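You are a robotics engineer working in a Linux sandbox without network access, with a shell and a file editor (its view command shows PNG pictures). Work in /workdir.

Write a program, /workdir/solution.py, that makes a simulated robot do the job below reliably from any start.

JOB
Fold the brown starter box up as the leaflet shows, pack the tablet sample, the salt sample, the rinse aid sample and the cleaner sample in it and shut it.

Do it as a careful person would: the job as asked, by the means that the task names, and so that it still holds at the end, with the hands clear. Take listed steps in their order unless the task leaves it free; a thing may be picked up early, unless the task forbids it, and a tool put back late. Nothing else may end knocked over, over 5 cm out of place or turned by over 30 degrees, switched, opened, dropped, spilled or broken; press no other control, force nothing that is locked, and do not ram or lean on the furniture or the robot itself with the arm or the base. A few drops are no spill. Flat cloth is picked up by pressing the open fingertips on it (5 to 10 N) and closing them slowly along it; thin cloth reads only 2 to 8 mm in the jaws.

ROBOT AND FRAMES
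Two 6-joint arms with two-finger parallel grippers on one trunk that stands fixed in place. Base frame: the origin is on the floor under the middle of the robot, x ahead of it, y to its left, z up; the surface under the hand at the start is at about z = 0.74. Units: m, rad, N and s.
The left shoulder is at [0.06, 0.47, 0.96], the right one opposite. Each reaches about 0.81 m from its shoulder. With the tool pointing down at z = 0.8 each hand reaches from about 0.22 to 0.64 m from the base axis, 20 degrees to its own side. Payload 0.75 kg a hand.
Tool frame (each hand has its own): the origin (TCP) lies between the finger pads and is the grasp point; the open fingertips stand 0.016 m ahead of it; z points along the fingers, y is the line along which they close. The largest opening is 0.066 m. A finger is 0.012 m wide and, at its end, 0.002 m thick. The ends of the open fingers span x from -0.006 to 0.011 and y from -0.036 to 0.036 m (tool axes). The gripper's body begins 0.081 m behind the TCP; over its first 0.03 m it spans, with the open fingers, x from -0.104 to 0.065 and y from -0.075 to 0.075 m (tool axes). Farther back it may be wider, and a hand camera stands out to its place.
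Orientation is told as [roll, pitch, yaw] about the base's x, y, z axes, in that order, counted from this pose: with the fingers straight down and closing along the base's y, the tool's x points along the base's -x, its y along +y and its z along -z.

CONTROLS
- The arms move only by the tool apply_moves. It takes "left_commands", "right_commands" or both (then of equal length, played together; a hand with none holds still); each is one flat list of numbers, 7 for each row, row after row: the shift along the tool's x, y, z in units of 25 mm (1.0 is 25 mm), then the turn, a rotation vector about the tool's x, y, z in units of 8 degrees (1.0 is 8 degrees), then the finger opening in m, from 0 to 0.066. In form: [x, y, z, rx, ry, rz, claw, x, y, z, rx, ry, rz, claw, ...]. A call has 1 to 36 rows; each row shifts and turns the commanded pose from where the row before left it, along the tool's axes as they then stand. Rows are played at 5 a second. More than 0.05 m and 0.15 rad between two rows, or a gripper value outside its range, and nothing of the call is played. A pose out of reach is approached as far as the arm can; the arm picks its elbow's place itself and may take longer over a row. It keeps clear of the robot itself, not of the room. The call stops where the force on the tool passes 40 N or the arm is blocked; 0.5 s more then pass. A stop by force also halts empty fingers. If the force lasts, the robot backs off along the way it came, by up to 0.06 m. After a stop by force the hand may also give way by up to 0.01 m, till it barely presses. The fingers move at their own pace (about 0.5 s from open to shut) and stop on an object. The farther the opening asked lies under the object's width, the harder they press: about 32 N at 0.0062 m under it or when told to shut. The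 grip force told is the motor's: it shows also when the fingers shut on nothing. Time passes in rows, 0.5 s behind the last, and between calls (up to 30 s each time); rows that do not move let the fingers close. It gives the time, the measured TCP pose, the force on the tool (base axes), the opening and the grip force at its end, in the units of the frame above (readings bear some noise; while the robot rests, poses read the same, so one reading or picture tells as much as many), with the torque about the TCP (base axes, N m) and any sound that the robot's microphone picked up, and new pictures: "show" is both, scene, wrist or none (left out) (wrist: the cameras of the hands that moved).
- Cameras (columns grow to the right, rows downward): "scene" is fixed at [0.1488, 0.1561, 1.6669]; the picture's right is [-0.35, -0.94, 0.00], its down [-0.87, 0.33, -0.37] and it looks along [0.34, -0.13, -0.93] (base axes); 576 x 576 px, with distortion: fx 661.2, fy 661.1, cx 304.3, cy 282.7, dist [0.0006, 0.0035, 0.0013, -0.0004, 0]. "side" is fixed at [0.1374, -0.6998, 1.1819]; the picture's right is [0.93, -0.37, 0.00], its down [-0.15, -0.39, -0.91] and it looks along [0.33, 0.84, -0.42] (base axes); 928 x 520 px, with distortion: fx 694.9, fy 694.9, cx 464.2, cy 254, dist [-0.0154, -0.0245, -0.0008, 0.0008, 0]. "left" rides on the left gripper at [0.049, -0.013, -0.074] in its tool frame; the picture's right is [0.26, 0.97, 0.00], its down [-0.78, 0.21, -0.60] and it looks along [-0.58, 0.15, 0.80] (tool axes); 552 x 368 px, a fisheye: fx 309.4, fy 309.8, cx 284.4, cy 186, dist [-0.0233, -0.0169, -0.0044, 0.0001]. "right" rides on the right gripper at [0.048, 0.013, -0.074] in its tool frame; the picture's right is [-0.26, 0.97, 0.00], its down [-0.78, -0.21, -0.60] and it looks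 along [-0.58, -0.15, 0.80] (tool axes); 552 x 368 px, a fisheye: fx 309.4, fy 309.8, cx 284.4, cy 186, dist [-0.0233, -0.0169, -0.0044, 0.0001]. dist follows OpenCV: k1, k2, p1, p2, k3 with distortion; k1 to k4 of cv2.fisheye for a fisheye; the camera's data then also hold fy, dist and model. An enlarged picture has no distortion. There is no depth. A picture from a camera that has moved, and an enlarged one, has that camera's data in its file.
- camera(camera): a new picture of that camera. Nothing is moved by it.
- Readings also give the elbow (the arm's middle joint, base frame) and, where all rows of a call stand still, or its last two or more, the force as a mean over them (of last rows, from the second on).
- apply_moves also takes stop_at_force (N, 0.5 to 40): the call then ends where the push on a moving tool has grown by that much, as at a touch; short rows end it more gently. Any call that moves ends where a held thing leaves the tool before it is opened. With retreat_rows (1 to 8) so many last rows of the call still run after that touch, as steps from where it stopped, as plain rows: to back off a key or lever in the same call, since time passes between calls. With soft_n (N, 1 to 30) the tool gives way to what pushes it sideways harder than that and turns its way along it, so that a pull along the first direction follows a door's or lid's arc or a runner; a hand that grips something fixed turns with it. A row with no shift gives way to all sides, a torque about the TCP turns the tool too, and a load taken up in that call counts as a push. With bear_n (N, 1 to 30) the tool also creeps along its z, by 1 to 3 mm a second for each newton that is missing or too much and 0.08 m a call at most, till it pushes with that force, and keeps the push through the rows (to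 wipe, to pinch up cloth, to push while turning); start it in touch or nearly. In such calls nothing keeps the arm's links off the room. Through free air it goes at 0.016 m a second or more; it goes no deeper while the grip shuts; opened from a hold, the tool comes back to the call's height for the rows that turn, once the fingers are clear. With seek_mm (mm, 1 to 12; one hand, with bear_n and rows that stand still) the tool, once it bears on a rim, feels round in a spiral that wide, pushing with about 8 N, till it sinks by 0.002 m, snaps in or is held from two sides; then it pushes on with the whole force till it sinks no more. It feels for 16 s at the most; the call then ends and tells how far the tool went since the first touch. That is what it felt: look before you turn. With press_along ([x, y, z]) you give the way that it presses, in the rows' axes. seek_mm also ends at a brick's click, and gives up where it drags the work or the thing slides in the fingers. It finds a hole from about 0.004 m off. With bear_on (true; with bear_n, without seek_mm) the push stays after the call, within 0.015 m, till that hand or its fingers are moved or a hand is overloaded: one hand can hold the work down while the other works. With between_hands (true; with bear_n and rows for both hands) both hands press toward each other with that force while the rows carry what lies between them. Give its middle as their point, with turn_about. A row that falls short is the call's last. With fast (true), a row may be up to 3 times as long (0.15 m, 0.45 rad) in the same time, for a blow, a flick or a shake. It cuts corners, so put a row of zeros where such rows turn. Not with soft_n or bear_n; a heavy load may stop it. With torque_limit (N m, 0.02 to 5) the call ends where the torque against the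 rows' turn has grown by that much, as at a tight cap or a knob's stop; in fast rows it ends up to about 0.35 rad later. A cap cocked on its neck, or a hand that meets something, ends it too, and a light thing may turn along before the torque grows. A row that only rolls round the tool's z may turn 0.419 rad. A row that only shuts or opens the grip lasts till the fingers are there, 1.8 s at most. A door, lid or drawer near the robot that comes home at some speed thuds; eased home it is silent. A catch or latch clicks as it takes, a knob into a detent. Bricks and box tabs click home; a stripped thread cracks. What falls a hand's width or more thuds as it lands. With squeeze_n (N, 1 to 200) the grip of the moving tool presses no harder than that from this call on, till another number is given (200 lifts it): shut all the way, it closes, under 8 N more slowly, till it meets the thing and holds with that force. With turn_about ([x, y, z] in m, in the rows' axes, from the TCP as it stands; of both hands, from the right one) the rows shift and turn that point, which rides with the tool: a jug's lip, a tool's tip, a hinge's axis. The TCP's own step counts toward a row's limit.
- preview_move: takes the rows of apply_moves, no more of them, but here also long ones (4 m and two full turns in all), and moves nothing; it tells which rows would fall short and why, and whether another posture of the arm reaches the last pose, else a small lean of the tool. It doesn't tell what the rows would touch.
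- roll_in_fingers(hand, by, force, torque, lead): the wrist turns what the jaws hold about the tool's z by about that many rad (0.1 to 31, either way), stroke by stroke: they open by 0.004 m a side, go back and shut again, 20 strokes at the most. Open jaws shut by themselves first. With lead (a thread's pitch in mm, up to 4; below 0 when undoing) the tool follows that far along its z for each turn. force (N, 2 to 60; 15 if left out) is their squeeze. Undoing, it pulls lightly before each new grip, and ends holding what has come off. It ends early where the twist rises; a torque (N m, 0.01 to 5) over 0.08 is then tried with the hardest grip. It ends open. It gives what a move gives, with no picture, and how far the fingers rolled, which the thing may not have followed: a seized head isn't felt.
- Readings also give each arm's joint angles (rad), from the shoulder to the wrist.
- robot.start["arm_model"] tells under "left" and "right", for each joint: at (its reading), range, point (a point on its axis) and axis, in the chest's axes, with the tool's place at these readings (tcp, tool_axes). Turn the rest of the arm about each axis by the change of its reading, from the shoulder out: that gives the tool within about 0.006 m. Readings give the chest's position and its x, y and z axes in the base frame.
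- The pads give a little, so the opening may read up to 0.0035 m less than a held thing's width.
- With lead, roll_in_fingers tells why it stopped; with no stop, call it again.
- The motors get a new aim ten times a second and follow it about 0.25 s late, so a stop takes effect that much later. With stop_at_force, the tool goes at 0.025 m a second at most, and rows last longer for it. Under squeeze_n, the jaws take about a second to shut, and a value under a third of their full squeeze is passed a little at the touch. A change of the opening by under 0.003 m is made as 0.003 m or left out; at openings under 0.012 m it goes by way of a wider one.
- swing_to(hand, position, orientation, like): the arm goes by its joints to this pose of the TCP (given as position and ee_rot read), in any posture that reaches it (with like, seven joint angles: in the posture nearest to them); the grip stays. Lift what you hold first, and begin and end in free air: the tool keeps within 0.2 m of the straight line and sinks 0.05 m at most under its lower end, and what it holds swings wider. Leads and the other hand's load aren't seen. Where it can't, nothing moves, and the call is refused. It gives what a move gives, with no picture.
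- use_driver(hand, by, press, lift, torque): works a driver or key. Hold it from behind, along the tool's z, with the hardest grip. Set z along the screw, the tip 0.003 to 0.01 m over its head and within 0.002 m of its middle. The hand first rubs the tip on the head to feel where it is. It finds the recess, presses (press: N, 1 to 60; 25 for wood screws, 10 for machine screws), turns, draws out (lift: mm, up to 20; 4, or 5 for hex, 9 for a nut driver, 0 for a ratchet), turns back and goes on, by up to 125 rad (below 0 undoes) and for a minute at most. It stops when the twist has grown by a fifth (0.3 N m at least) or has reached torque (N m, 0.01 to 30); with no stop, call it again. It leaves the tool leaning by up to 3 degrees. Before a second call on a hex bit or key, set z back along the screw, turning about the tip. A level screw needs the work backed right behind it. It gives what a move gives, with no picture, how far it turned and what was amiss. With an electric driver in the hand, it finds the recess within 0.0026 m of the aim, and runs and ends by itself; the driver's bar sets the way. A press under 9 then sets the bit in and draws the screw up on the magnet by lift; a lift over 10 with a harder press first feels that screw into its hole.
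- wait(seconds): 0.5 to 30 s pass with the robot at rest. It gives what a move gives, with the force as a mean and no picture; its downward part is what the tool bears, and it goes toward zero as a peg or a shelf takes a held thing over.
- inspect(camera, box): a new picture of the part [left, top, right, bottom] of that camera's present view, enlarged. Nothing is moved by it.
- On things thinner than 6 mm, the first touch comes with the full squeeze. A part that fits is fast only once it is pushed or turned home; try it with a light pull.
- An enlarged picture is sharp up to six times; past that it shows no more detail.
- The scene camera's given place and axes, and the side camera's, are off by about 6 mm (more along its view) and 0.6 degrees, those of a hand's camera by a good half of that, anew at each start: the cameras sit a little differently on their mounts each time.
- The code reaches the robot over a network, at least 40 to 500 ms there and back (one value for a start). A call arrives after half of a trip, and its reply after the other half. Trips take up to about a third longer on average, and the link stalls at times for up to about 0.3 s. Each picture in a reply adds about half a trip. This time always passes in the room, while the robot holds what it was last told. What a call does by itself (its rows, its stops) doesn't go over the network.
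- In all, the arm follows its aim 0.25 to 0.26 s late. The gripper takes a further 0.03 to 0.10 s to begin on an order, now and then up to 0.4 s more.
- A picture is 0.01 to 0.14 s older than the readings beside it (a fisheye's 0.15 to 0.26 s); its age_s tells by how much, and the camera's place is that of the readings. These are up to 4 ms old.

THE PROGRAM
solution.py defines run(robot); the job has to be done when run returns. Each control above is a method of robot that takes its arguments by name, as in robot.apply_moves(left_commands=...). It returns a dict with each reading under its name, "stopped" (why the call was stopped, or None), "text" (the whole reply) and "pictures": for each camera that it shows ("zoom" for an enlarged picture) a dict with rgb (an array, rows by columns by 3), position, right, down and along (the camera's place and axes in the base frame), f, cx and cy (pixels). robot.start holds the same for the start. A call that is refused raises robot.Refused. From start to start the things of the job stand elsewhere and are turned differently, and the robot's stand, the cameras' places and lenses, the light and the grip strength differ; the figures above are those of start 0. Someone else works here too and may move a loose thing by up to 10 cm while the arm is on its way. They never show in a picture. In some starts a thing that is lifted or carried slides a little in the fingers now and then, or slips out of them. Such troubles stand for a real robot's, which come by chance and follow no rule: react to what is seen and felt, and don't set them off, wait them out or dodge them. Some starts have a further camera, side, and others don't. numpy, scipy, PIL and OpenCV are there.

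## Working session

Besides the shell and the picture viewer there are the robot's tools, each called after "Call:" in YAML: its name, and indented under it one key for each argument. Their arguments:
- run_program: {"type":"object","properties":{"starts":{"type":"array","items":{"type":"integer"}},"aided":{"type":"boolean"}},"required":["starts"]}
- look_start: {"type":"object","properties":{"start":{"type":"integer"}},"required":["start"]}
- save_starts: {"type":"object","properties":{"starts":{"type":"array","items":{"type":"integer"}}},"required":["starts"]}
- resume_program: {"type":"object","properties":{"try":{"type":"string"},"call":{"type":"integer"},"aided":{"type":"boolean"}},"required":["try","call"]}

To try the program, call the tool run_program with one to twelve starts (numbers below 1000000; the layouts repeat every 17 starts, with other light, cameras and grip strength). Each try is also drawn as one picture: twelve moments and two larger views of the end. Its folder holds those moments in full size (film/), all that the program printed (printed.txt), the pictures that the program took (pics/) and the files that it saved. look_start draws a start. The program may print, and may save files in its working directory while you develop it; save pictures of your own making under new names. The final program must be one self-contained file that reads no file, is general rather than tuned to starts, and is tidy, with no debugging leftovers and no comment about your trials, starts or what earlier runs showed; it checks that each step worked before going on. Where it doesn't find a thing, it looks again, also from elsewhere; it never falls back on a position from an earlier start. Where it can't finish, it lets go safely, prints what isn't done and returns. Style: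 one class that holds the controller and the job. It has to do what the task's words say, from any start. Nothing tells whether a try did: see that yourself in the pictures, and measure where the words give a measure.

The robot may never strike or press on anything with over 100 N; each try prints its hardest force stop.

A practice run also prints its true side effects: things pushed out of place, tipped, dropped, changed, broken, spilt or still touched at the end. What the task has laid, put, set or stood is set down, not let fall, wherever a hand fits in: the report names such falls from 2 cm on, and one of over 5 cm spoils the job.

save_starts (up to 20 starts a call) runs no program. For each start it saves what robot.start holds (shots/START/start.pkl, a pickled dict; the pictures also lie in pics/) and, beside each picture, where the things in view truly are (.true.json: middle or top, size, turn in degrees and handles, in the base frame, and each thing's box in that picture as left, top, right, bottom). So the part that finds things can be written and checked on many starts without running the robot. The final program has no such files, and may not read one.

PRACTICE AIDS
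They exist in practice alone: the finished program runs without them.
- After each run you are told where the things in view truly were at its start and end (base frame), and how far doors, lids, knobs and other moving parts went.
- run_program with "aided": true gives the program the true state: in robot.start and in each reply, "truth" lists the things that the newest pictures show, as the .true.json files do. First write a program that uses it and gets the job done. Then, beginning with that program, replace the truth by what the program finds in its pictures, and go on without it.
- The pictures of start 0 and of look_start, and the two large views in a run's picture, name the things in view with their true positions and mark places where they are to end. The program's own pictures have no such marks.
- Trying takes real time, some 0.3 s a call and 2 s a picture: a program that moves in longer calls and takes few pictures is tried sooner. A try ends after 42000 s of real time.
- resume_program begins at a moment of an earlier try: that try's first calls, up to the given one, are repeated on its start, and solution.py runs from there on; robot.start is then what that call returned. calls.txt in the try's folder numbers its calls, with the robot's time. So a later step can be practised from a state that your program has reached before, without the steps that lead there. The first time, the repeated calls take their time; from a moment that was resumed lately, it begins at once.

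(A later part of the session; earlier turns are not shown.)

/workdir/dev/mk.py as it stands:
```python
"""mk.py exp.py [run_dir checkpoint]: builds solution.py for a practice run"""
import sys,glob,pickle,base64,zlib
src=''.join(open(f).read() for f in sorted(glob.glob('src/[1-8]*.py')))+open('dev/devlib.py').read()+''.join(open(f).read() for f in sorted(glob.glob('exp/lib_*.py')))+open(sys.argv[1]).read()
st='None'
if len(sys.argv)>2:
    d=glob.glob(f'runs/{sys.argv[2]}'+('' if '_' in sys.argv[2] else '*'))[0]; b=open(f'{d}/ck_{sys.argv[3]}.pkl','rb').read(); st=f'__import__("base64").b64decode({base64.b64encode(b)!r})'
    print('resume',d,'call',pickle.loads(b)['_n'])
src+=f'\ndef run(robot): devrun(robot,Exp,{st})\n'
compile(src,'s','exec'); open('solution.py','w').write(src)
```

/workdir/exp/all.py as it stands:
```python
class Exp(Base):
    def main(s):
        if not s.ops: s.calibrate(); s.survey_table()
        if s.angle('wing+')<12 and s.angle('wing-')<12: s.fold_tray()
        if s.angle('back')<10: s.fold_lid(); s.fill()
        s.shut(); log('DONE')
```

```bash
cd /workdir && cut -c1-260 runs/124_start1012/log.txt | tail -22
```

```text
     [ 0. 49. 71.] other [ 0. 93. 29.] lag [-0. -2.  3.] F [-7 10  4] {'back': 90, 'lid': 41, 'rear+': 90, 'rear-': 90, 'wing+': 102} [0.384, -0.059, 0.741]
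     [ 0. 33. 75.] other [ 3. 77. 36.] lag [-3. -3. -0.] F [-8 10  6] {'back': 91, 'lid': 50, 'rear+': 90, 'rear-': 90, 'wing+': 102} [0.384, -0.059, 0.741]
     [-0. 29. 70.] other [ 3. 73. 31.] lag [-3. -2. -1.] F [-7 11  6] {'back': 91, 'lid': 58, 'rear+': 90, 'rear-': 90, 'wing+': 102} [0.384, -0.059, 0.741]
     [-0. 29. 70.] other [ 2. 71. 31.] lag [-3. -0. -1.] F [-4  8  5] {'back': 91, 'lid': 59, 'rear+': 90, 'rear-': 90, 'wing+': 102} [0.384, -0.059, 0.741]
   PRINT shutting the lid: test
41 c1361 t2332 shut_lid | top top83 inner96 back90 flap53 lid59 rear+90 rear-90 top flap53 back91 lid59 rear+90 rear-90 top83 inner96 wing-94 => back48 lid34 flap51 rear-85 @382,-62,2 d[-1, -8, 0]  
     [ -0. 120. 140.] other [ -0. 135. 123.] lag [ 0. -1.  1.] F [-8  7  3] {'lid': 32, 'wing+': 102, 'wing-': 94} [0.383, -0.067, 0.741]
     [ -0. 123. 142.] other [ -2. 135. 127.] lag [2. 2. 0.] F [10 -9 -6] {'lid': 32, 'wing+': 102, 'wing-': 94} [0.383, -0.067, 0.741]
     [  0. 130. 140.] other [ -1. 143. 126.] lag [ 1.  1. -1.] F [10 -8 -6] {'lid': 32, 'wing+': 102, 'wing-': 94} [0.383, -0.067, 0.741]
     [  0. 137. 137.] other [ -0. 150. 122.] lag [ 0.  1. -1.] F [10 -8 -6] {'lid': 32, 'wing+': 102, 'wing-': 94} [0.383, -0.067, 0.741]
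     [  0.  94. 140.] other [  1. 116. 117.] lag [-1. -2. -1.] F [-6  9  3] {'lid': 34, 'wing+': 102, 'wing-': 94} [0.383, -0.067, 0.741]
     [ -0. 105.  97.] other [ -0. 143.  58.] lag [-0.  3. -1.] F [ 0 -2  4] {'lid': 34, 'back': 53, 'wing+': 102, 'wing-': 94, 'rear+': 86} [0.383, -0.067, 0.741]
     [  0. 101.  58.] other [  1. 143.  19.] lag [-1. -1. -0.] F [-6  6  7] {'back': 52, 'lid': 34, 'rear+': 86, 'rear-': 86, 'wing+': 102, 'wing-': 94} [0.383, -0.067, 0.741]
     [ 0. 88. 63.] other [ -3. 129.  23.] lag [2. 1. 1.] F [-7  8  6] {'back': 65, 'lid': 34, 'rear-': 88, 'rear+': 88, 'wing+': 102, 'wing-': 94} [0.383, -0.067, 0.741]
     [ 0. 75. 65.] other [ -0. 116.  26.] lag [ 0. -0. -0.] F [-7  8  5] {'back': 76, 'lid': 35, 'rear+': 88, 'rear-': 88, 'wing+': 102, 'wing-': 94} [0.383, -0.067, 0.741]
     [ 0. 62. 64.] other [ -0. 103.  25.] lag [0. 0. 0.] F [-6  8  5] {'back': 86, 'lid': 38, 'rear+': 89, 'rear-': 89, 'wing+': 102} [0.383, -0.067, 0.741]
     [-0. 49. 71.] other [ 1. 93. 29.] lag [-1. -2.  3.] F [-8 10  5] {'back': 90, 'lid': 41, 'rear+': 90, 'rear-': 90, 'wing+': 102} [0.383, -0.067, 0.741]
     [-0. 33. 75.] other [ 3. 77. 34.] lag [-3. -3.  1.] F [-8 10  7] {'back': 90, 'lid': 52, 'rear+': 90, 'rear-': 90, 'wing+': 102} [0.383, -0.067, 0.741]
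     [ 0. 29. 70.] other [ 3. 73. 31.] lag [-4. -2. -1.] F [-6 10  7] {'back': 91, 'lid': 58, 'rear+': 90, 'rear-': 90, 'wing+': 102} [0.383, -0.067, 0.741]
     [ 0. 29. 70.] other [ 3. 70. 32.] lag [-3. -0. -2.] F [-5  8  6] {'back': 90, 'lid': 58, 'rear+': 90, 'rear-': 90, 'wing+': 102} [0.383, -0.067, 0.741]
42 c1446 t2466 shut_lid | top top85 inner94 back90 lid58 rear+90 rear-90 top back90 lid58 rear+90 rear-90 top85 wing-94 inner94 held flap87 back88 lid92 => back89 lid102 flap86 rear+89 wing+92 rear-89 wing-92 @380,-68,2 d[-2, -6, 0] a0.69/0.79 ERR lid+9
DONE
```

```bash
cd /workdir && python3 dev/mk.py exp/all.py && cat dev/brief.py
```

```text
"""brief.py n: one short line per run"""
import sys,glob,re
for d in sorted(glob.glob('/workdir/runs/*'))[-int(sys.argv[1]):]:
    out=[]
    for l in open(d+'/log.txt'):
        m=re.match(r'\s*(\d+) c(\d+) t(\d+) (.*?) \|(.*)=>(.*)',l)
        if m:
            op=m[4].split(); n=op[0] if op else '-'; res=m[6].split('ERR')[0].split(); tgt=op[1] if len(op)>1 else ''
            short={'fold_over':'F','fold_ear':'E','tilt_box':'T','roll_front':'ROLL','drag':'d','pull_sample':'pull','pack':'P'}.get(n,n)
            if n in('fold_over','fold_ear','tilt_box'): r=tgt+''.join(x[len(tgt):] for x in res if x.startswith(tgt))
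            elif n in('pack','pull_sample'): r=tgt[:3]
            elif n in('drag','cal'): r=''
            else: r=','.join(x for x in res if x[0] not in '@d' and x[0].isalpha() and not x.startswith(('ear','rear','a0','ERR')) and not re.search('[a-z][+-]\\d+$',x[:0]))
            cost=' '.join(re.findall(r'\b[lr]\d\d+(?:\[[^\]]*\])?',m[5])).replace(' ','')
            out.append(f'{m[1]}{short}:{r}'.rstrip(':')+(f'({cost})' if cost else '')+(' ERR('+m[6].split('ERR ')[1].strip().replace(' ','')+')' if 'ERR' in m[6] else '')+''.join(' '+x for x in res if x[:2]=='a0'))
        elif 'STOP' in l: out.append('STOP'+('(left)' if 'left the' in l else ''))
        elif 'TEXT' in l:
            x='click' if 'click' in l else 'body' if 'body' in l else 'reach' if 'reach' in l else l.split(None,3)[3][:30].strip()
            if out[-1:]!=[x]: out.append(x)
        else: out.append(l.strip()[:110])
    print(d.split('/')[-1],' '.join(out))
```

Call:
run_program:
  starts: [1011,1028,1045,1020,1021,1022,1023,1024,1025,1026]
  aided: true

```text
start 1011: the program ran to its end; ended at 2233 s after 1212 calls; force stops 0; side effects: none; picture: runs/125_start1011/film.png
truly, at the start (base frame, m): brown starter box middle [0.368, -0.008, 0.741], turned -156.0 degrees; tablet sample middle [0.673, -0.125, 0.749], turned 150.0 degrees; brown starter box inside top [0.368, -0.01, 0.743], turned -156.0 degrees; salt sample middle [0.525, 0.195, 0.749], turned 36.0 degrees; rinse aid sample middle [0.59, -0.015, 0.749], turned -23.0 degrees; cleaner sample middle [0.63, -0.212, 0.749], turned -139.0 degrees; brown starter box lid flap middle [0.476, -0.253, 0.741], turned to 0.0 degrees (shut 90.0, open 0.0); brown starter box lid middle [0.442, -0.176, 0.741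], turned to 0.0 degrees (shut 90.0, open 0.0); brown starter box right lid wing middle [0.348, -0.22, 0.741], turned to 0.0 degrees (shut 90.0, open 0.0); brown starter box left lid wing middle [0.538, -0.136, 0.741], turned to 0.0 degrees (shut 90.0, open 0.0); brown starter box left front ear middle [0.433, 0.127, 0.741], turned to -0.0 degrees (shut 90.0, open 0.0); brown starter box inner wall middle [0.309, 0.125, 0.741], turned to 0.0 degrees (shut 90.0, open 0.0); brass hose adapter middle [0.358, 0.312, 0.759], turned -90.0 degrees; brown starter box wall top middle [0.319, 0.102, 0.741], turned to -0.0 degrees (shut 90.0, open 0.0); sink stopper middle [0.633, -0.363, 0.757], turned -90.0 degrees; brown starter box front wall middle [0.329, 0.078, 0.741], turned to -0.0 degrees (shut 90.0, open 0.0)
truly, at the end (base frame, m): brown starter box middle [0.395, 0.056, 0.741], turned 179.0 degrees; tablet sample middle [0.426, 0.078, 0.752], turned -92.0 degrees; brown starter box inside top [0.395, 0.055, 0.743], turned 179.0 degrees; salt sample middle [0.365, 0.08, 0.752], turned 89.0 degrees; rinse aid sample middle [0.431, 0.021, 0.752], turned -3.0 degrees; cleaner sample middle [0.359, 0.022, 0.752], turned 178.0 degrees; green flow restrictor middle [0.353, 0.43, 0.746], turned -90.0 degrees; yellow strainer middle [0.348, 0.375, 0.75], turned -90.0 degrees; brass hose adapter middle [0.358, 0.312, 0.759], turned -90.0 degrees; bamboo tray middle [0.423, -0.463, 0.751], turned -90.0 degrees; orange coil middle [0.446, 0.411, 0.755], turned -95.0 degrees; blue coil middle [0.446, 0.329, 0.755], turned -83.0 degrees; inlet valve body middle [0.452, 0.54, 0.765], turned -90.0 degrees; black yoke middle [0.533, 0.37, 0.75], turned -86.0 degrees; steel plunger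 middle [0.433, 0.688, 0.765], turned -90.0 degrees; brown starter box wall top middle [0.396, 0.125, 0.787], turned to 80.5 degrees (shut 90.0, open 0.0)
truly, parts that move: brown starter box lid flap turns from 90 (shut) to 0 (open) degrees: 0 at the start, 0 to 110.8 on the way, 87.4 at the end; brown starter box lid turns from 90 (shut) to 0 (open) degrees: 0 at the start, -0.1 to 92 on the way, 92 at the end; brown starter box right lid wing turns from 90 (shut) to 0 (open) degrees: 0 at the start, -0.2 to 155.4 on the way, 91.2 at the end; brown starter box left lid wing turns from 90 (shut) to 0 (open) degrees: 0 at the start, 0 to 172 on the way, 102.4 at the end; brown starter box left front ear turns from 90 (shut) to 0 (open) degrees: -0 at the start, -27.9 to 131.9 on the way, 89.6 at the end; brown starter box inner wall turns from 90 (shut) to 0 (open) degrees: 0 at the start, -1.4 to 109.3 on the way, 98.5 at the end; brown starter box wall top turns from 90 (shut) to 0 (open) degrees: -0 at the start, -0 to 97.6 on the way, 80.5 at the end; brown starter box front wall turns from 90 (shut) to 0 (open) degrees: -0 at the start, -0 to 90.7 on the way, 89.4 at the end

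start 1028: the program ran to its end; ended at 2155 s after 1079 calls; force stops 1, the hardest at 40 N; side effects: none; picture: runs/125_start1028/film.png
truly, at the start (base frame, m): brown starter box middle [0.368, -0.008, 0.741], turned -156.0 degrees; tablet sample middle [0.673, -0.124, 0.749], turned 150.0 degrees; brown starter box inside top [0.368, -0.009, 0.743], turned -156.0 degrees; salt sample middle [0.525, 0.195, 0.749], turned 36.0 degrees; rinse aid sample middle [0.59, -0.015, 0.749], turned -23.0 degrees; cleaner sample middle [0.63, -0.212, 0.749], turned -139.0 degrees; brown starter box right lid wing middle [0.348, -0.22, 0.741], turned to 0.0 degrees (shut 90.0, open 0.0); brown starter box lid middle [0.442, -0.176, 0.741], turned to 0.0 degrees (shut 90.0, open 0.0); brown starter box back wall middle [0.406, -0.094, 0.741], turned to -0.0 degrees (shut 90.0, open 0.0); brown starter box right back ear middle [0.301, -0.14, 0.741], turned to 0.0 degrees (shut 90.0, open 0.0); brown starter box lid flap middle [0.476, -0.253, 0.741], turned to 0.0 degrees (shut 90.0, open 0.0); brown starter box left lid wing middle [0.538, -0.136, 0.741], turned to 0.0 degrees (shut 90.0, open 0.0); brown starter box inner wall middle [0.309, 0.125, 0.741], turned to 0.0 degrees (shut 90.0, open 0.0); brown starter box right side middle [0.263, -0.054, 0.741], turned to 0.0 degrees (shut 90.0, open 0.0); brown starter box wall top middle [0.319, 0.102, 0.741], turned to -0.0 degrees (shut 90.0, open 0.0); brown starter box front wall middle [0.329, 0.078, 0.741], turned to -0.0 degrees (shut 90.0, open 0.0)
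truly, at the end (base frame, m): brown starter box middle [0.391, 0.055, 0.741], turned -179.0 degrees; tablet sample middle [0.424, 0.077, 0.752], turned -91.0 degrees; brown starter box inside top [0.391, 0.054, 0.743], turned -179.0 degrees; salt sample middle [0.358, 0.077, 0.752], turned 91.0 degrees; rinse aid sample middle [0.425, 0.017, 0.752], turned 0.0 degrees; cleaner sample middle [0.355, 0.019, 0.752], turned -180.0 degrees; green flow restrictor middle [0.353, 0.43, 0.746], turned -90.0 degrees; yellow strainer middle [0.348, 0.375, 0.75], turned -90.0 degrees; brass hose adapter middle [0.358, 0.312, 0.759], turned -90.0 degrees; bamboo tray middle [0.423, -0.463, 0.751], turned -90.0 degrees; orange coil middle [0.445, 0.411, 0.755], turned -95.0 degrees; blue coil middle [0.445, 0.329, 0.755], turned -83.0 degrees; inlet valve body middle [0.452, 0.54, 0.765], turned -90.0 degrees; black yoke middle [0.533, 0.37, 0.75], turned -86.0 degrees; steel plunger middle [0.433, 0.688, 0.765], turned -90.0 degrees; brown starter box wall top middle [0.39, 0.124, 0.787], turned to 81.6 degrees (shut 90.0, open 0.0)
truly, parts that move: brown starter box right lid wing turns from 90 (shut) to 0 (open) degrees: 0 at the start, 0 to 156.2 on the way, 92.3 at the end; brown starter box lid turns from 90 (shut) to 0 (open) degrees: 0 at the start, -2 to 92 on the way, 92 at the end; brown starter box back wall turns from 90 (shut) to 0 (open) degrees: -0 at the start, -1.1 to 90.6 on the way, 87.2 at the end; brown starter box right back ear turns from 90 (shut) to 0 (open) degrees: 0 at the start, -40.3 to 135 on the way, 89.4 at the end; brown starter box lid flap turns from 90 (shut) to 0 (open) degrees: 0 at the start, 0 to 109.3 on the way, 87.4 at the end;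 brown starter box left lid wing turns from 90 (shut) to 0 (open) degrees: 0 at the start, 0 to 172 on the way, 102.1 at the end; brown starter box inner wall turns from 90 (shut) to 0 (open) degrees: 0 at the start, 0 to 106.7 on the way, 97.4 at the end; brown starter box right side turns from 90 (shut) to 0 (open) degrees: 0 at the start, 0 to 149.5 on the way, 89 at the end

start 1045: the program ran to its end; ended at 1972 s after 1191 calls; force stops 0; side effects: none; picture: runs/125_start1045/film.png
truly, at the start (base frame, m): brown starter box middle [0.368, -0.008, 0.741], turned -156.0 degrees; tablet sample middle [0.673, -0.125, 0.749], turned 150.0 degrees; brown starter box inside top [0.368, -0.01, 0.743], turned -156.0 degrees; salt sample middle [0.525, 0.195, 0.749], turned 36.0 degrees; rinse aid sample middle [0.59, -0.015, 0.749], turned -23.0 degrees; cleaner sample middle [0.63, -0.212, 0.749], turned -139.0 degrees; brown starter box inner wall middle [0.309, 0.125, 0.741], turned to 0.0 degrees (shut 90.0, open 0.0); brown starter box wall top middle [0.319, 0.102, 0.741], turned to -0.0 degrees (shut 90.0, open 0.0); brown starter box front wall middle [0.329, 0.078, 0.741], turned to -0.0 degrees (shut 90.0, open 0.0); brown starter box right back ear middle [0.301, -0.14, 0.741], turned to 0.0 degrees (shut 90.0, open 0.0); brown starter box right lid wing middle [0.348, -0.22, 0.741], turned to 0.0 degrees (shut 90.0, open 0.0); brown starter box left front ear middle [0.433, 0.127, 0.741], turned to -0.0 degrees (shut 90.0, open 0.0); brown starter box back wall middle [0.406, -0.094, 0.741], turned to -0.0 degrees (shut 90.0, open 0.0); brown starter box right front ear middle [0.224, 0.034, 0.741], turned to -0.0 degrees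 (shut 90.0, open 0.0); brown starter box right side middle [0.263, -0.054, 0.741], turned to 0.0 degrees (shut 90.0, open 0.0); brown starter box lid middle [0.442, -0.176, 0.741], turned to 0.0 degrees (shut 90.0, open 0.0)
truly, at the end (base frame, m): brown starter box middle [0.394, 0.057, 0.741], turned 180.0 degrees; tablet sample middle [0.427, 0.077, 0.752], turned -92.0 degrees; brown starter box inside top [0.394, 0.056, 0.743], turned 180.0 degrees; salt sample middle [0.361, 0.078, 0.752], turned 89.0 degrees; rinse aid sample middle [0.427, 0.02, 0.752], turned -2.0 degrees; cleaner sample middle [0.358, 0.023, 0.752], turned 179.0 degrees; green flow restrictor middle [0.353, 0.43, 0.746], turned -90.0 degrees; yellow strainer middle [0.348, 0.375, 0.75], turned -90.0 degrees; brass hose adapter middle [0.358, 0.312, 0.759], turned -90.0 degrees; bamboo tray middle [0.423, -0.463, 0.751], turned -90.0 degrees; orange coil middle [0.446, 0.411, 0.755], turned -95.0 degrees; blue coil middle [0.446, 0.329, 0.755], turned -83.0 degrees; inlet valve body middle [0.452, 0.54, 0.765], turned -90.0 degrees; black yoke middle [0.533, 0.37, 0.75], turned -86.0 degrees; steel plunger middle [0.433, 0.688, 0.765], turned -90.0 degrees; brown starter box wall top middle [0.395, 0.126, 0.787], turned to 82.2 degrees (shut 90.0, open 0.0)
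truly, parts that move: brown starter box inner wall turns from 90 (shut) to 0 (open) degrees: 0 at the start, -1.4 to 108.8 on the way, 96.8 at the end; brown starter box wall top turns from 90 (shut) to 0 (open) degrees: -0 at the start, -0 to 97.6 on the way, 82.2 at the end; brown starter box front wall turns from 90 (shut) to 0 (open) degrees: -0 at the start, -0 to 90.7 on the way, 89.4 at the end; brown starter box right back ear turns from 90 (shut) to 0 (open) degrees: 0 at the start, -74 to 139.7 on the way, 89.3 at the end; brown starter box right lid wing turns from 90 (shut) to 0 (open) degrees: 0 at the start, 0 to 156.6 on the way, 91.3 at the end; brown starter box left front ear turns from 90 (shut) to 0 (open) degrees: -0 at the start, -27.9 to 131.3 on the way, 89.6 at the end; brown starter box back wall turns from 90 (shut) to 0 (open) degrees: -0 at the start, -2.7 to 90.6 on the way, 87.1 at the end; brown starter box right front ear turns from 90 (shut) to 0 (open) degrees: -0 at the start, -74.1 to 131.6 on the way, 89.6 at the end

start 1020: the program ran to its end; ended at 2102 s after 1218 calls; force stops 0; side effects: none; picture: runs/125_start1020/film.png
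truly, at the start (base frame, m): brown starter box middle [0.39, 0.051, 0.741], turned 156.0 degrees; tablet sample middle [0.607, 0.236, 0.749], turned 27.0 degrees; brown starter box inside top [0.389, 0.05, 0.743], turned 156.0 degrees; salt sample middle [0.627, 0.069, 0.749], turned 21.0 degrees; rinse aid sample middle [0.633, -0.105, 0.749], turned -170.0 degrees; cleaner sample middle [0.535, -0.166, 0.749], turned -116.0 degrees; brown starter box right side middle [0.285, 0.097, 0.741], turned to 0.0 degrees (shut 90.0, open 0.0); brown starter box right front ear middle [0.325, 0.186, 0.741], turned to -0.0 degrees (shut 90.0, open 0.0); brown starter box front wall middle [0.428, 0.137, 0.741], turned to -0.0 degrees (shut 90.0, open 0.0); brown starter box wall top middle [0.438, 0.161, 0.741], turned to -0.0 degrees (shut 90.0, open 0.0); brown starter box inner wall middle [0.449, 0.184, 0.741], turned to 0.0 degrees (shut 90.0, open 0.0); brown starter box right back ear middle [0.248, 0.012, 0.741], turned to 0.0 degrees (shut 90.0, open 0.0); brown starter box back wall middle [0.352, -0.035, 0.741], turned to -0.0 degrees (shut 90.0, open 0.0); brass hose adapter middle [0.358, 0.312, 0.759], turned -90.0 degrees; brown starter box left side middle [0.494, 0.005, 0.741], turned to 0.0 degrees (shut 90.0, open 0.0); brown starter box left front ear middle [0.533, 0.094, 0.741], turned to -0.0 degrees (shut 90.0, open 0.0)
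truly, at the end (base frame, m): brown starter box middle [0.391, 0.058, 0.741], turned -179.0 degrees; tablet sample middle [0.423, 0.08, 0.752], turned -90.0 degrees; brown starter box inside top [0.391, 0.056, 0.743], turned -179.0 degrees; salt sample middle [0.359, 0.079, 0.752], turned -89.0 degrees; rinse aid sample middle [0.426, 0.023, 0.752], turned -179.0 degrees; cleaner sample middle [0.359, 0.022, 0.752], turned -180.0 degrees; green flow restrictor middle [0.353, 0.43, 0.746], turned -90.0 degrees; yellow strainer middle [0.348, 0.375, 0.75], turned -90.0 degrees; brass hose adapter middle [0.358, 0.312, 0.759], turned -90.0 degrees; bamboo tray middle [0.423, -0.463, 0.751], turned -90.0 degrees; orange coil middle [0.446, 0.411, 0.755], turned -95.0 degrees; blue coil middle [0.446, 0.329, 0.755], turned -83.0 degrees; inlet valve body middle [0.452, 0.54, 0.765], turned -90.0 degrees; black yoke middle [0.533, 0.37, 0.75], turned -86.0 degrees; steel plunger middle [0.433, 0.688, 0.765], turned -90.0 degrees; brown starter box wall top middle [0.391, 0.127, 0.787], turned to 79.7 degrees (shut 90.0, open 0.0)
truly, parts that move: brown starter box right side turns from 90 (shut) to 0 (open) degrees: 0 at the start, 0 to 154.4 on the way, 88.9 at the end; brown starter box right front ear turns from 90 (shut) to 0 (open) degrees: -0 at the start, -58.1 to 137.9 on the way, 89.6 at the end; brown starter box front wall turns from 90 (shut) to 0 (open) degrees: -0 at the start, -0 to 90.7 on the way, 89.4 at the end; brown starter box wall top turns from 90 (shut) to 0 (open) degrees: -0 at the start, -0 to 97.8 on the way, 79.7 at the end; brown starter box inner wall turns from 90 (shut) to 0 (open) degrees: 0 at the start, -1.4 to 108.5 on the way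, 99.2 at the end; brown starter box right back ear turns from 90 (shut) to 0 (open) degrees: 0 at the start, -58.1 to 136.9 on the way, 89.3 at the end; brown starter box back wall turns from 90 (shut) to 0 (open) degrees: -0 at the start, -3.9 to 90.6 on the way, 87 at the end; brown starter box left side turns from 90 (shut) to 0 (open) degrees: 0 at the start, 0 to 145.5 on the way, 89.2 at the end

start 1021: the program ran to its end; ended at 2128 s after 1258 calls; force stops 0; side effects: none; picture: runs/125_start1021/film.png
truly, at the start (base frame, m): brown starter box middle [0.405, 0.105, 0.741], turned 176.0 degrees; tablet sample middle [0.585, 0.256, 0.749], turned -92.0 degrees; brown starter box inside top [0.404, 0.104, 0.743], turned 176.0 degrees; salt sample middle [0.627, 0.126, 0.749], turned -14.0 degrees; rinse aid sample middle [0.592, -0.025, 0.749], turned 100.0 degrees; cleaner sample middle [0.61, -0.139, 0.749], turned -23.0 degrees; brown starter box front wall middle [0.411, 0.199, 0.741], turned to -0.0 degrees (shut 90.0, open 0.0); brown starter box wall top middle [0.413, 0.225, 0.741], turned to -0.0 degrees (shut 90.0, open 0.0); brown starter box right front ear middle [0.298, 0.21, 0.741], turned to -0.0 degrees (shut 90.0, open 0.0); brown starter box inner wall middle [0.415, 0.25, 0.741], turned to 0.0 degrees (shut 90.0, open 0.0); brown starter box right side middle [0.291, 0.114, 0.741], turned to 0.0 degrees (shut 90.0, open 0.0); brass hose adapter middle [0.358, 0.362, 0.759], turned -90.0 degrees; brown starter box left front ear middle [0.525, 0.193, 0.741], turned to -0.0 degrees (shut 90.0, open 0.0); brown starter box right lid wing middle [0.287, -0.073, 0.741], turned to 0.0 degrees (shut 90.0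, open 0.0); brown starter box right back ear middle [0.284, 0.02, 0.741], turned to 0.0 degrees (shut 90.0, open 0.0); brown starter box left side middle [0.518, 0.097, 0.741], turned to 0.0 degrees (shut 90.0, open 0.0)
truly, at the end (base frame, m): brown starter box middle [0.386, 0.06, 0.741], turned -179.0 degrees; tablet sample middle [0.418, 0.081, 0.752], turned -89.0 degrees; brown starter box inside top [0.386, 0.058, 0.743], turned -179.0 degrees; salt sample middle [0.354, 0.081, 0.752], turned -88.0 degrees; rinse aid sample middle [0.42, 0.024, 0.752], turned 1.0 degrees; cleaner sample middle [0.349, 0.027, 0.752], turned 2.0 degrees; yellow strainer middle [0.348, 0.425, 0.75], turned -90.0 degrees; brass hose adapter middle [0.358, 0.362, 0.759], turned -90.0 degrees; green flow restrictor middle [0.353, 0.48, 0.746], turned -90.0 degrees; bamboo tray middle [0.423, -0.413, 0.751], turned -90.0 degrees; orange coil middle [0.446, 0.461, 0.755], turned -95.0 degrees; blue coil middle [0.446, 0.379, 0.755], turned -83.0 degrees; inlet valve body middle [0.452, 0.59, 0.765], turned -90.0 degrees; black yoke middle [0.533, 0.42, 0.75], turned -86.0 degrees; brown starter box wall top middle [0.385, 0.128, 0.787], turned to 79.6 degrees (shut 90.0, open 0.0); brown starter box right front ear middle [0.322, 0.127, 0.765], turned to 89.6 degrees (shut 90.0, open 0.0)
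truly, parts that move: brown starter box front wall turns from 90 (shut) to 0 (open) degrees: -0 at the start, -0 to 90.8 on the way, 89.4 at the end; brown starter box wall top turns from 90 (shut) to 0 (open) degrees: -0 at the start, -0 to 97.8 on the way, 79.6 at the end; brown starter box right front ear turns from 90 (shut) to 0 (open) degrees: -0 at the start, -47.4 to 134.3 on the way, 89.6 at the end; brown starter box inner wall turns from 90 (shut) to 0 (open) degrees: 0 at the start, -1.4 to 107.9 on the way, 99.3 at the end; brown starter box right side turns from 90 (shut) to 0 (open) degrees: 0 at the start, 0 to 151.4 on the way, 88.9 at the end; brown starter box left front ear turns from 90 (shut) to 0 (open) degrees: -0 at the start, -21.2 to 131.9 on the way, 89.6 at the end; brown starter box right lid wing turns from 90 (shut) to 0 (open) degrees: 0 at the start, 0 to 155.6 on the way, 90.6 at the end; brown starter box right back ear turns from 90 (shut) to 0 (open) degrees: 0 at the start, -47.3 to 143 on the way, 89.4 at the end

start 1022: the program ran to its end; ended at 2000 s after 1157 calls; force stops 0; side effects: none; picture: runs/125_start1022/film.png
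truly, at the start (base frame, m): brown starter box middle [0.418, -0.124, 0.741], turned -179.0 degrees; tablet sample middle [0.667, 0.157, 0.749], turned -34.0 degrees; brown starter box inside top [0.418, -0.126, 0.743], turned -179.0 degrees; salt sample middle [0.63, -0.095, 0.749], turned -176.0 degrees; rinse aid sample middle [0.554, 0.07, 0.749], turned 153.0 degrees; cleaner sample middle [0.67, -0.219, 0.749], turned 61.0 degrees; steel plunger middle [0.433, 0.588, 0.765], turned -90.0 degrees; plunger block middle [0.433, 0.61, 0.748], turned -90.0 degrees; brown starter box back wall middle [0.419, -0.219, 0.741], turned to -0.0 degrees (shut 90.0, open 0.0); brown starter box right back ear middle [0.305, -0.22, 0.741], turned to 0.0 degrees (shut 90.0, open 0.0); brown starter box right lid wing middle [0.317, -0.312, 0.741], turned to 0.0 degrees (shut 90.0, open 0.0); brown starter box lid middle [0.421, -0.308, 0.741], turned to 0.0 degrees (shut 90.0, open 0.0); brown starter box right side middle [0.304, -0.126, 0.741], turned to 0.0 degrees (shut 90.0, open 0.0); brown starter box lid flap middle [0.422, -0.392, 0.741], turned to 0.0 degrees (shut 90.0, open 0.0); brown starter box left lid wing middle [0.525, -0.309, 0.741], turned to 0.0 degrees (shut 90.0, open 0.0); brown starter box left back ear middle [0.533, -0.216, 0.741], turned to 0.0 degrees (shut 90.0, open 0.0)
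truly, at the end (base frame, m): brown starter box middle [0.384, 0.053, 0.741], turned -178.0 degrees; tablet sample middle [0.415, 0.071, 0.752], turned -89.0 degrees; brown starter box inside top [0.384, 0.052, 0.743], turned -178.0 degrees; salt sample middle [0.357, 0.073, 0.752], turned -92.0 degrees; rinse aid sample middle [0.419, 0.017, 0.752], turned -178.0 degrees; cleaner sample middle [0.352, 0.017, 0.752], turned 2.0 degrees; green flow restrictor middle [0.353, 0.33, 0.746], turned -90.0 degrees; inlet valve body middle [0.452, 0.44, 0.765], turned -90.0 degrees; yellow strainer middle [0.348, 0.275, 0.75], turned -90.0 degrees; orange coil middle [0.446, 0.311, 0.755], turned -95.0 degrees; bamboo tray middle [0.423, -0.563, 0.751], turned -90.0 degrees; steel plunger middle [0.433, 0.588, 0.765], turned -90.0 degrees; brass hose adapter middle [0.358, 0.212, 0.759], turned -90.0 degrees; plunger block middle [0.433, 0.61, 0.748], turned -90.0 degrees; blue coil middle [0.446, 0.229, 0.755], turned -83.0 degrees; black yoke middle [0.533, 0.27, 0.75], turned -86.0 degrees
truly, parts that move: brown starter box back wall turns from 90 (shut) to 0 (open) degrees: -0 at the start, -3.3 to 90.6 on the way, 87.1 at the end; brown starter box right back ear turns from 90 (shut) to 0 (open) degrees: 0 at the start, -65.6 to 140.9 on the way, 89.3 at the end; brown starter box right lid wing turns from 90 (shut) to 0 (open) degrees: 0 at the start, 0 to 158.6 on the way, 92.7 at the end; brown starter box lid turns from 90 (shut) to 0 (open) degrees: 0 at the start, -4 to 91.5 on the way, 91.5 at the end; brown starter box right side turns from 90 (shut) to 0 (open) degrees: 0 at the start, 0 to 156.7 on the way, 89 at the end; brown starter box lid flap turns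 from 90 (shut) to 0 (open) degrees: 0 at the start, 0 to 105.2 on the way, 87.8 at the end; brown starter box left lid wing turns from 90 (shut) to 0 (open) degrees: 0 at the start, 0 to 172 on the way, 102.2 at the end; brown starter box left back ear turns from 90 (shut) to 0 (open) degrees: 0 at the start, -29 to 138.8 on the way, 89.3 at the end

start 1023: the program ran to its end; ended at 2147 s after 1216 calls; force stops 0; side effects: none; picture: runs/125_start1023/film.png
truly, at the start (base frame, m): brown starter box middle [0.395, -0.025, 0.741], turned 179.0 degrees; tablet sample middle [0.606, -0.083, 0.749], turned 175.0 degrees; brown starter box inside top [0.395, -0.026, 0.743], turned 179.0 degrees; salt sample middle [0.604, 0.042, 0.749], turned -166.0 degrees; rinse aid sample middle [0.677, -0.167, 0.749], turned -104.0 degrees; cleaner sample middle [0.595, -0.258, 0.749], turned 136.0 degrees; brass hose adapter middle [0.358, 0.212, 0.759], turned -90.0 degrees; brown starter box right front ear middle [0.282, 0.074, 0.741], turned to -0.0 degrees (shut 90.0, open 0.0); brown starter box inner wall middle [0.397, 0.121, 0.741], turned to 0.0 degrees (shut 90.0, open 0.0); brown starter box wall top middle [0.396, 0.096, 0.741], turned to -0.0 degrees (shut 90.0, open 0.0); brown starter box front wall middle [0.396, 0.07, 0.741], turned to -0.0 degrees (shut 90.0, open 0.0); brown starter box right side middle [0.28, -0.023, 0.741], turned to 0.0 degrees (shut 90.0, open 0.0); blue coil middle [0.446, 0.229, 0.755], turned -83.0 degrees; yellow strainer middle [0.348, 0.275, 0.75], turned -90.0 degrees; brown starter box left front ear middle [0.51, 0.071, 0.741], turned to -0.0 degrees (shut 90.0, open 0.0); brown starter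 box right back ear middle [0.28, -0.117, 0.741], turned to 0.0 degrees (shut 90.0, open 0.0)
truly, at the end (base frame, m): brown starter box middle [0.384, 0.057, 0.741], turned -179.0 degrees; tablet sample middle [0.417, 0.08, 0.752], turned -93.0 degrees; brown starter box inside top [0.384, 0.055, 0.743], turned -179.0 degrees; salt sample middle [0.352, 0.078, 0.752], turned 91.0 degrees; rinse aid sample middle [0.418, 0.023, 0.752], turned -179.0 degrees; cleaner sample middle [0.35, 0.022, 0.752], turned -178.0 degrees; green flow restrictor middle [0.353, 0.33, 0.746], turned -90.0 degrees; inlet valve body middle [0.452, 0.44, 0.765], turned -90.0 degrees; yellow strainer middle [0.348, 0.275, 0.75], turned -90.0 degrees; orange coil middle [0.446, 0.311, 0.755], turned -95.0 degrees; bamboo tray middle [0.423, -0.563, 0.751], turned -90.0 degrees; brass hose adapter middle [0.358, 0.212, 0.759], turned -90.0 degrees; blue coil middle [0.446, 0.229, 0.755], turned -83.0 degrees; black yoke middle [0.533, 0.27, 0.75], turned -86.0 degrees; brown starter box wall top middle [0.383, 0.126, 0.787], turned to 80.6 degrees (shut 90.0, open 0.0); brown starter box right front ear middle [0.32, 0.124, 0.764], turned to 89.6 degrees (shut 90.0, open 0.0)
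truly, parts that move: brown starter box right front ear turns from 90 (shut) to 0 (open) degrees: -0 at the start, -38.5 to 137.1 on the way, 89.6 at the end; brown starter box inner wall turns from 90 (shut) to 0 (open) degrees: 0 at the start, -1.4 to 113.3 on the way, 98.3 at the end; brown starter box wall top turns from 90 (shut) to 0 (open) degrees: -0 at the start, -0.7 to 83.2 on the way, 80.6 at the end; brown starter box front wall turns from 90 (shut) to 0 (open) degrees: -0 at the start, -0 to 90.6 on the way, 89.4 at the end; brown starter box right side turns from 90 (shut) to 0 (open) degrees: 0 at the start, 0 to 149.1 on the way, 89.1 at the end; brown starter box left front ear turns from 90 (shut) to 0 (open) degrees: -0 at the start, -27.1 to 134.4 on the way, 89.6 at the end; brown starter box right back ear turns from 90 (shut) to 0 (open) degrees: 0 at the start, -38.5 to 142.8 on the way, 89.3 at the end; brown starter box right lid wing turns from 90 (shut) to 0 (open) degrees: 0 at the start, 0 to 153.7 on the way, 89.7 at the end

start 1024: the program ran to its end; ended at 1906 s after 1136 calls; force stops 1, the hardest at 40 N; side effects: none; picture: runs/125_start1024/film.png
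truly, at the start (base frame, m): brown starter box middle [0.368, -0.049, 0.741], turned 151.0 degrees; tablet sample middle [0.554, 0.244, 0.749], turned 157.0 degrees; brown starter box inside top [0.367, -0.05, 0.743], turned 151.0 degrees; salt sample middle [0.619, 0.115, 0.749], turned 91.0 degrees; rinse aid sample middle [0.547, -0.094, 0.749], turned 59.0 degrees; cleaner sample middle [0.665, -0.121, 0.749], turned 89.0 degrees; brown starter box back wall middle [0.322, -0.131, 0.741], turned to -0.0 degrees (shut 90.0, open 0.0); brown starter box lid middle [0.28, -0.209, 0.741], turned to 0.0 degrees (shut 90.0, open 0.0); steel plunger middle [0.433, 0.688, 0.765], turned -90.0 degrees; brown starter box left back ear middle [0.423, -0.186, 0.741], turned to 0.0 degrees (shut 90.0, open 0.0); brown starter box right back ear middle [0.223, -0.076, 0.741], turned to 0.0 degrees (shut 90.0, open 0.0); brown starter box left lid wing middle [0.369, -0.262, 0.741], turned to 0.0 degrees (shut 90.0, open 0.0); plunger block middle [0.433, 0.71, 0.748], turned -90.0 degrees; brown starter box right lid wing middle [0.187, -0.162, 0.741], turned to 0.0 degrees (shut 90.0, open 0.0); brown starter box lid flap middle [0.239, -0.283, 0.741], turned to 0.0 degrees (shut 90.0, open 0.0); brown starter box left side middle [0.468, -0.104, 0.741], turned to 0.0 degrees (shut 90.0, open 0.0)
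truly, at the end (base frame, m): brown starter box middle [0.393, 0.061, 0.741], turned 180.0 degrees; tablet sample middle [0.423, 0.083, 0.752], turned 90.0 degrees; brown starter box inside top [0.393, 0.059, 0.743], turned 180.0 degrees; salt sample middle [0.363, 0.085, 0.752], turned 90.0 degrees; rinse aid sample middle [0.429, 0.021, 0.752], turned 0.0 degrees; cleaner sample middle [0.353, 0.024, 0.752], turned 0.0 degrees; green flow restrictor middle [0.353, 0.43, 0.746], turned -90.0 degrees; yellow strainer middle [0.348, 0.375, 0.75], turned -90.0 degrees; brass hose adapter middle [0.358, 0.312, 0.759], turned -90.0 degrees; bamboo tray middle [0.423, -0.463, 0.751], turned -90.0 degrees; orange coil middle [0.446, 0.411, 0.755], turned -95.0 degrees; blue coil middle [0.446, 0.329, 0.755], turned -83.0 degrees; inlet valve body middle [0.452, 0.54, 0.765], turned -90.0 degrees; black yoke middle [0.533, 0.37, 0.75], turned -86.0 degrees; steel plunger middle [0.433, 0.688, 0.765], turned -90.0 degrees; brown starter box wall top middle [0.393, 0.129, 0.787], turned to 81.1 degrees (shut 90.0, open 0.0)
truly, parts that move: brown starter box back wall turns from 90 (shut) to 0 (open) degrees: -0 at the start, -1 to 90.6 on the way, 87.2 at the end; brown starter box lid turns from 90 (shut) to 0 (open) degrees: 0 at the start, -1.2 to 92.3 on the way, 92.3 at the end; brown starter box left back ear turns from 90 (shut) to 0 (open) degrees: 0 at the start, -37.4 to 138.4 on the way, 89.4 at the end; brown starter box right back ear turns from 90 (shut) to 0 (open) degrees: 0 at the start, -58.8 to 138.6 on the way, 89.4 at the end; brown starter box left lid wing turns from 90 (shut) to 0 (open) degrees: 0 at the start, 0 to 172 on the way, 101.9 at the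 end; brown starter box right lid wing turns from 90 (shut) to 0 (open) degrees: 0 at the start, 0 to 153.6 on the way, 89.3 at the end; brown starter box lid flap turns from 90 (shut) to 0 (open) degrees: 0 at the start, 0 to 108.7 on the way, 87.2 at the end; brown starter box left side turns from 90 (shut) to 0 (open) degrees: 0 at the start, 0 to 148.9 on the way, 89.1 at the end

start 1025: the program ran to its end; ended at 1999 s after 1239 calls; force stops 0; side effects: none; picture: runs/125_start1025/film.png
truly, at the start (base frame, m): brown starter box middle [0.378, -0.123, 0.741], turned -1.0 degrees; tablet sample middle [0.614, 0.151, 0.749], turned -50.0 degrees; brown starter box inside top [0.378, -0.122, 0.743], turned -1.0 degrees; salt sample middle [0.561, 0.038, 0.749], turned -157.0 degrees; rinse aid sample middle [0.602, -0.101, 0.749], turned -140.0 degrees; cleaner sample middle [0.659, -0.312, 0.749], turned -125.0 degrees; steel plunger middle [0.433, 0.588, 0.765], turned -90.0 degrees; plunger block middle [0.433, 0.61, 0.748], turned -90.0 degrees; brown starter box wall top middle [0.376, -0.243, 0.741], turned to -0.0 degrees (shut 90.0, open 0.0); brown starter box inner wall middle [0.376, -0.269, 0.741], turned to 0.0 degrees (shut 90.0, open 0.0); brown starter box front wall middle [0.377, -0.218, 0.741], turned to -0.0 degrees (shut 90.0, open 0.0); brown starter box left front ear middle [0.263, -0.219, 0.741], turned to -0.0 degrees (shut 90.0, open 0.0); brown starter box left side middle [0.263, -0.122, 0.741], turned to 0.0 degrees (shut 90.0, open 0.0); inlet valve body middle [0.452, 0.44, 0.765], turned -90.0 degrees; brown starter box right front ear middle [0.491, -0.221, 0.741], turned to -0.0 degrees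 (shut 90.0, open 0.0); brown starter box right side middle [0.492, -0.124, 0.741], turned to 0.0 degrees (shut 90.0, open 0.0)
truly, at the end (base frame, m): brown starter box middle [0.379, -0.07, 0.741], turned 4.0 degrees; tablet sample middle [0.348, -0.091, 0.752], turned -86.0 degrees; brown starter box inside top [0.379, -0.068, 0.743], turned 4.0 degrees; salt sample middle [0.414, -0.088, 0.752], turned 94.0 degrees; rinse aid sample middle [0.343, -0.039, 0.752], turned 4.0 degrees; cleaner sample middle [0.411, -0.035, 0.752], turned -176.0 degrees; green flow restrictor middle [0.353, 0.33, 0.746], turned -90.0 degrees; inlet valve body middle [0.452, 0.44, 0.765], turned -90.0 degrees; yellow strainer middle [0.348, 0.275, 0.75], turned -90.0 degrees; orange coil middle [0.445, 0.311, 0.755], turned -95.0 degrees; bamboo tray middle [0.423, -0.563, 0.751], turned -90.0 degrees; steel plunger middle [0.433, 0.588, 0.765], turned -90.0 degrees; brass hose adapter middle [0.356, 0.215, 0.759], turned -94.0 degrees; plunger block middle [0.433, 0.61, 0.748], turned -90.0 degrees; blue coil middle [0.445, 0.229, 0.755], turned -83.0 degrees; brown starter box left front ear middle [0.321, -0.143, 0.764], turned to 89.6 degrees (shut 90.0, open 0.0)
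truly, parts that move: brown starter box wall top turns from 90 (shut) to 0 (open) degrees: -0 at the start, -0 to 97.7 on the way, 80.9 at the end; brown starter box inner wall turns from 90 (shut) to 0 (open) degrees: 0 at the start, -1.4 to 109.3 on the way, 98 at the end; brown starter box front wall turns from 90 (shut) to 0 (open) degrees: -0 at the start, -0 to 90.7 on the way, 89.4 at the end; brown starter box left front ear turns from 90 (shut) to 0 (open) degrees: -0 at the start, -72.4 to 131.3 on the way, 89.6 at the end; brown starter box left side turns from 90 (shut) to 0 (open) degrees: 0 at the start, 0 to 158.8 on the way, 89.2 at the end; brown starter box right front ear turns from 90 (shut) to 0 (open) degrees: -0 at the start, -29.2 to 132.8 on the way, 89.6 at the end; brown starter box right side turns from 90 (shut) to 0 (open) degrees: 0 at the start, 0 to 147 on the way, 89.2 at the end; brown starter box back wall turns from 90 (shut) to 0 (open) degrees: -0 at the start, -2.8 to 90.6 on the way, 87.3 at the end

start 1026: the program ran to its end; ended at 1802 s after 1079 calls; force stops 0; side effects: none; picture: runs/125_start1026/film.png
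truly, at the start (base frame, m): brown starter box middle [0.399, 0.09, 0.741], turned 160.0 degrees; tablet sample middle [0.622, 0.137, 0.749], turned 44.0 degrees; brown starter box inside top [0.399, 0.089, 0.743], turned 160.0 degrees; salt sample middle [0.639, 0.243, 0.749], turned -158.0 degrees; rinse aid sample middle [0.593, -0.091, 0.749], turned 31.0 degrees; cleaner sample middle [0.556, -0.172, 0.749], turned 140.0 degrees; brown starter box front wall middle [0.432, 0.179, 0.741], turned to -0.0 degrees (shut 90.0, open 0.0); brown starter box right front ear middle [0.326, 0.221, 0.741], turned to -0.0 degrees (shut 90.0, open 0.0); brown starter box wall top middle [0.441, 0.203, 0.741], turned to -0.0 degrees (shut 90.0, open 0.0); brown starter box inner wall middle [0.45, 0.227, 0.741], turned to 0.0 degrees (shut 90.0, open 0.0); brown starter box right side middle [0.292, 0.13, 0.741], turned to 0.0 degrees (shut 90.0, open 0.0); brass hose adapter middle [0.358, 0.312, 0.759], turned -90.0 degrees; brown starter box lid flap middle [0.306, -0.161, 0.741], turned to 0.0 degrees (shut 90.0, open 0.0); brown starter box lid middle [0.335, -0.082, 0.741], turned to -0.0 degrees (shut 90.0, open 0.0); blue coil middle [0.446, 0.329, 0.755], turned -83.0 degrees; brown starter box left lid wing middle [0.432, -0.12, 0.741], turned to 0.0 degrees (shut 90.0, open 0.0)
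truly, at the end (base frame, m): brown starter box middle [0.385, 0.057, 0.741], turned -178.0 degrees; tablet sample middle [0.414, 0.075, 0.752], turned -88.0 degrees; brown starter box inside top [0.385, 0.055, 0.743], turned -178.0 degrees; salt sample middle [0.354, 0.078, 0.752], turned 93.0 degrees; rinse aid sample middle [0.424, 0.024, 0.752], turned 2.0 degrees; cleaner sample middle [0.35, 0.019, 0.752], turned -177.0 degrees; green flow restrictor middle [0.353, 0.43, 0.746], turned -90.0 degrees; yellow strainer middle [0.348, 0.375, 0.75], turned -90.0 degrees; brass hose adapter middle [0.358, 0.312, 0.759], turned -90.0 degrees; bamboo tray middle [0.423, -0.463, 0.751], turned -90.0 degrees; orange coil middle [0.446, 0.411, 0.755], turned -95.0 degrees; blue coil middle [0.446, 0.329, 0.755], turned -83.0 degrees; inlet valve body middle [0.452, 0.54, 0.765], turned -90.0 degrees; black yoke middle [0.533, 0.37, 0.75], turned -86.0 degrees; brown starter box wall top middle [0.382, 0.125, 0.787], turned to 80.7 degrees (shut 90.0, open 0.0); brown starter box right front ear middle [0.318, 0.123, 0.765], turned to 89.6 degrees (shut 90.0, open 0.0)
truly, parts that move: brown starter box front wall turns from 90 (shut) to 0 (open) degrees: -0 at the start, -0 to 90.8 on the way, 89.4 at the end; brown starter box right front ear turns from 90 (shut) to 0 (open) degrees: -0 at the start, -48.9 to 134.7 on the way, 89.6 at the end; brown starter box wall top turns from 90 (shut) to 0 (open) degrees: -0 at the start, -0 to 97.7 on the way, 80.7 at the end; brown starter box inner wall turns from 90 (shut) to 0 (open) degrees: 0 at the start, 0 to 102.6 on the way, 98.3 at the end; brown starter box right side turns from 90 (shut) to 0 (open) degrees: 0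 at the start, 0 to 151.8 on the way, 89 at the end; brown starter box lid flap turns from 90 (shut) to 0 (open) degrees: 0 at the start, 0 to 108.1 on the way, 87.8 at the end; brown starter box lid turns from 90 (shut) to 0 (open) degrees: -0 at the start, -1.3 to 91.5 on the way, 91.5 at the end; brown starter box left lid wing turns from 90 (shut) to 0 (open) degrees: 0 at the start, 0 to 172 on the way, 102.5 at the end
```

```bash
cd /workdir && python3 dev/brief.py 10 | cut -c1-240
```

```text
125_start1011 0cal 1d 2d 3pry:side+7 4pry:side+14 5d 6F:side+90 7d 8T:side-14 9F:side-88 10d 11E:ear-76 12E:rear-81 13d STOP(left) STOP(left) 14E:ear+73 15d STOP(left) 16E:rear+83 17pry 18pry:front18,top7 19d 20F:front48 STOP(left) click 21
125_start1020 0cal 1d 2pry:side+9 3pry:side+14 4d 5F:side+90 6d 7T:side-15 8F:side-87 9d 10E:ear-76 11E:rear-82 12d 13E:ear+80 STOP(left) 14E:rear+80 15d 16pry:top7 17pry:front16,top12 18F:front47 STOP(left) 19ROLL:front50,top63,inner41,sid
125_start1021 0cal 1d 2pry:side+8 3pry:side+14 4d 5F:side+88(r30[0,0,0,9]) 6d 7T:side-15 8d 9F:side-86 10E:ear-76 11E:rear-76 12d 13E:ear+71 14E:rear+82(r18) 15d 16pry:top4 17pry:front17,top11 18F:front47 ERR(top+4) 19ROLL:top55,inner45,sid
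125_start1022 0cal 1d 2pry:side+7(l16) 3pry:side+14(l16) 4d 5F:side+91 6d 7T:side-14 8F:side-88 9E:ear-76 10E:rear-80 11d body STOP(left) 12E:ear+78 13E:rear+82 14d 15pry:top5 ERR(top-5) 16pry:front16,top13 17F:front47 STOP(left) STOP(left)
125_start1023 0cal 1d 2pry:side+9 3pry:side+14 4d 5F:side+87 6d 7T:side-14 8F:side-88 9E:ear-77 10E:rear-81 11d 12E:ear+79 13E:rear+82 14d 15pry 16pry:top8 17F:front45 STOP(left) 18ROLL:front90,top78,inner100,side+89,side-93 ERR(inner-4ear+
125_start1024 0cal 1d 2pry:side+11 3d 4F:side+90 STOP PRINT raising the side walls: stopped in row 2 (right hand): the force on the tool passed its li 5d 6T:side-14 7F:side-89 8d 9E:ear-76 10E:rear-81 11d STOP(left) 12E:ear+77 13E:rear+77(r
125_start1025 0cal body 1pry:side-9 2d 3F:side-17 4d 5pry:side-14 6d 7F:side-93 8d 9d 10T:side+15 11F:side+88 12E:ear+76 STOP(left) STOP(left) 13E:rear+76(l25) 14d 15E:ear-77 16E:rear-81(l31) 17d 18pry:top6 19pry:front17,top12 20F:front47 c
125_start1026 0cal 1d 2pry:side+12 3d 4F:side+89 5d 6T:side-14 7F:side-88 8d 9E:ear-76 10E:rear-81 11d STOP(left) 12E:ear+79 STOP(left) 13E:rear+74 14pry:front12,top10 15F:front48 STOP(left) click 16ROLL:front90,top80,inner99,side+95,side-9
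125_start1028 0cal 1d 2pry:side+11 3d 4F:side+88 5d 6T:side-14 7F:side-89 8E:ear-78 9E:rear-82 10d STOP(left) 11E:ear+77 STOP PRINT turning the ears in: stopped in row 8 (left hand): the force on the tool passed its limit 12E:rear+79 13d 14
125_start1045 0cal 1d 2pry:side+10 3d 4F:side+85 5F:side+94 6d 7T:side-14(r23[0,0,0,5]) 8F:side-87 9d 10E:ear-76 11E:rear-80 12d 13E:ear+55(l19[0,2,0,0]) 14E:ear+77 15E:rear+81(r29[0,5,0,0]) 16d 17pry ERR(top-4) 18pry:front16,top9 19F:front
```

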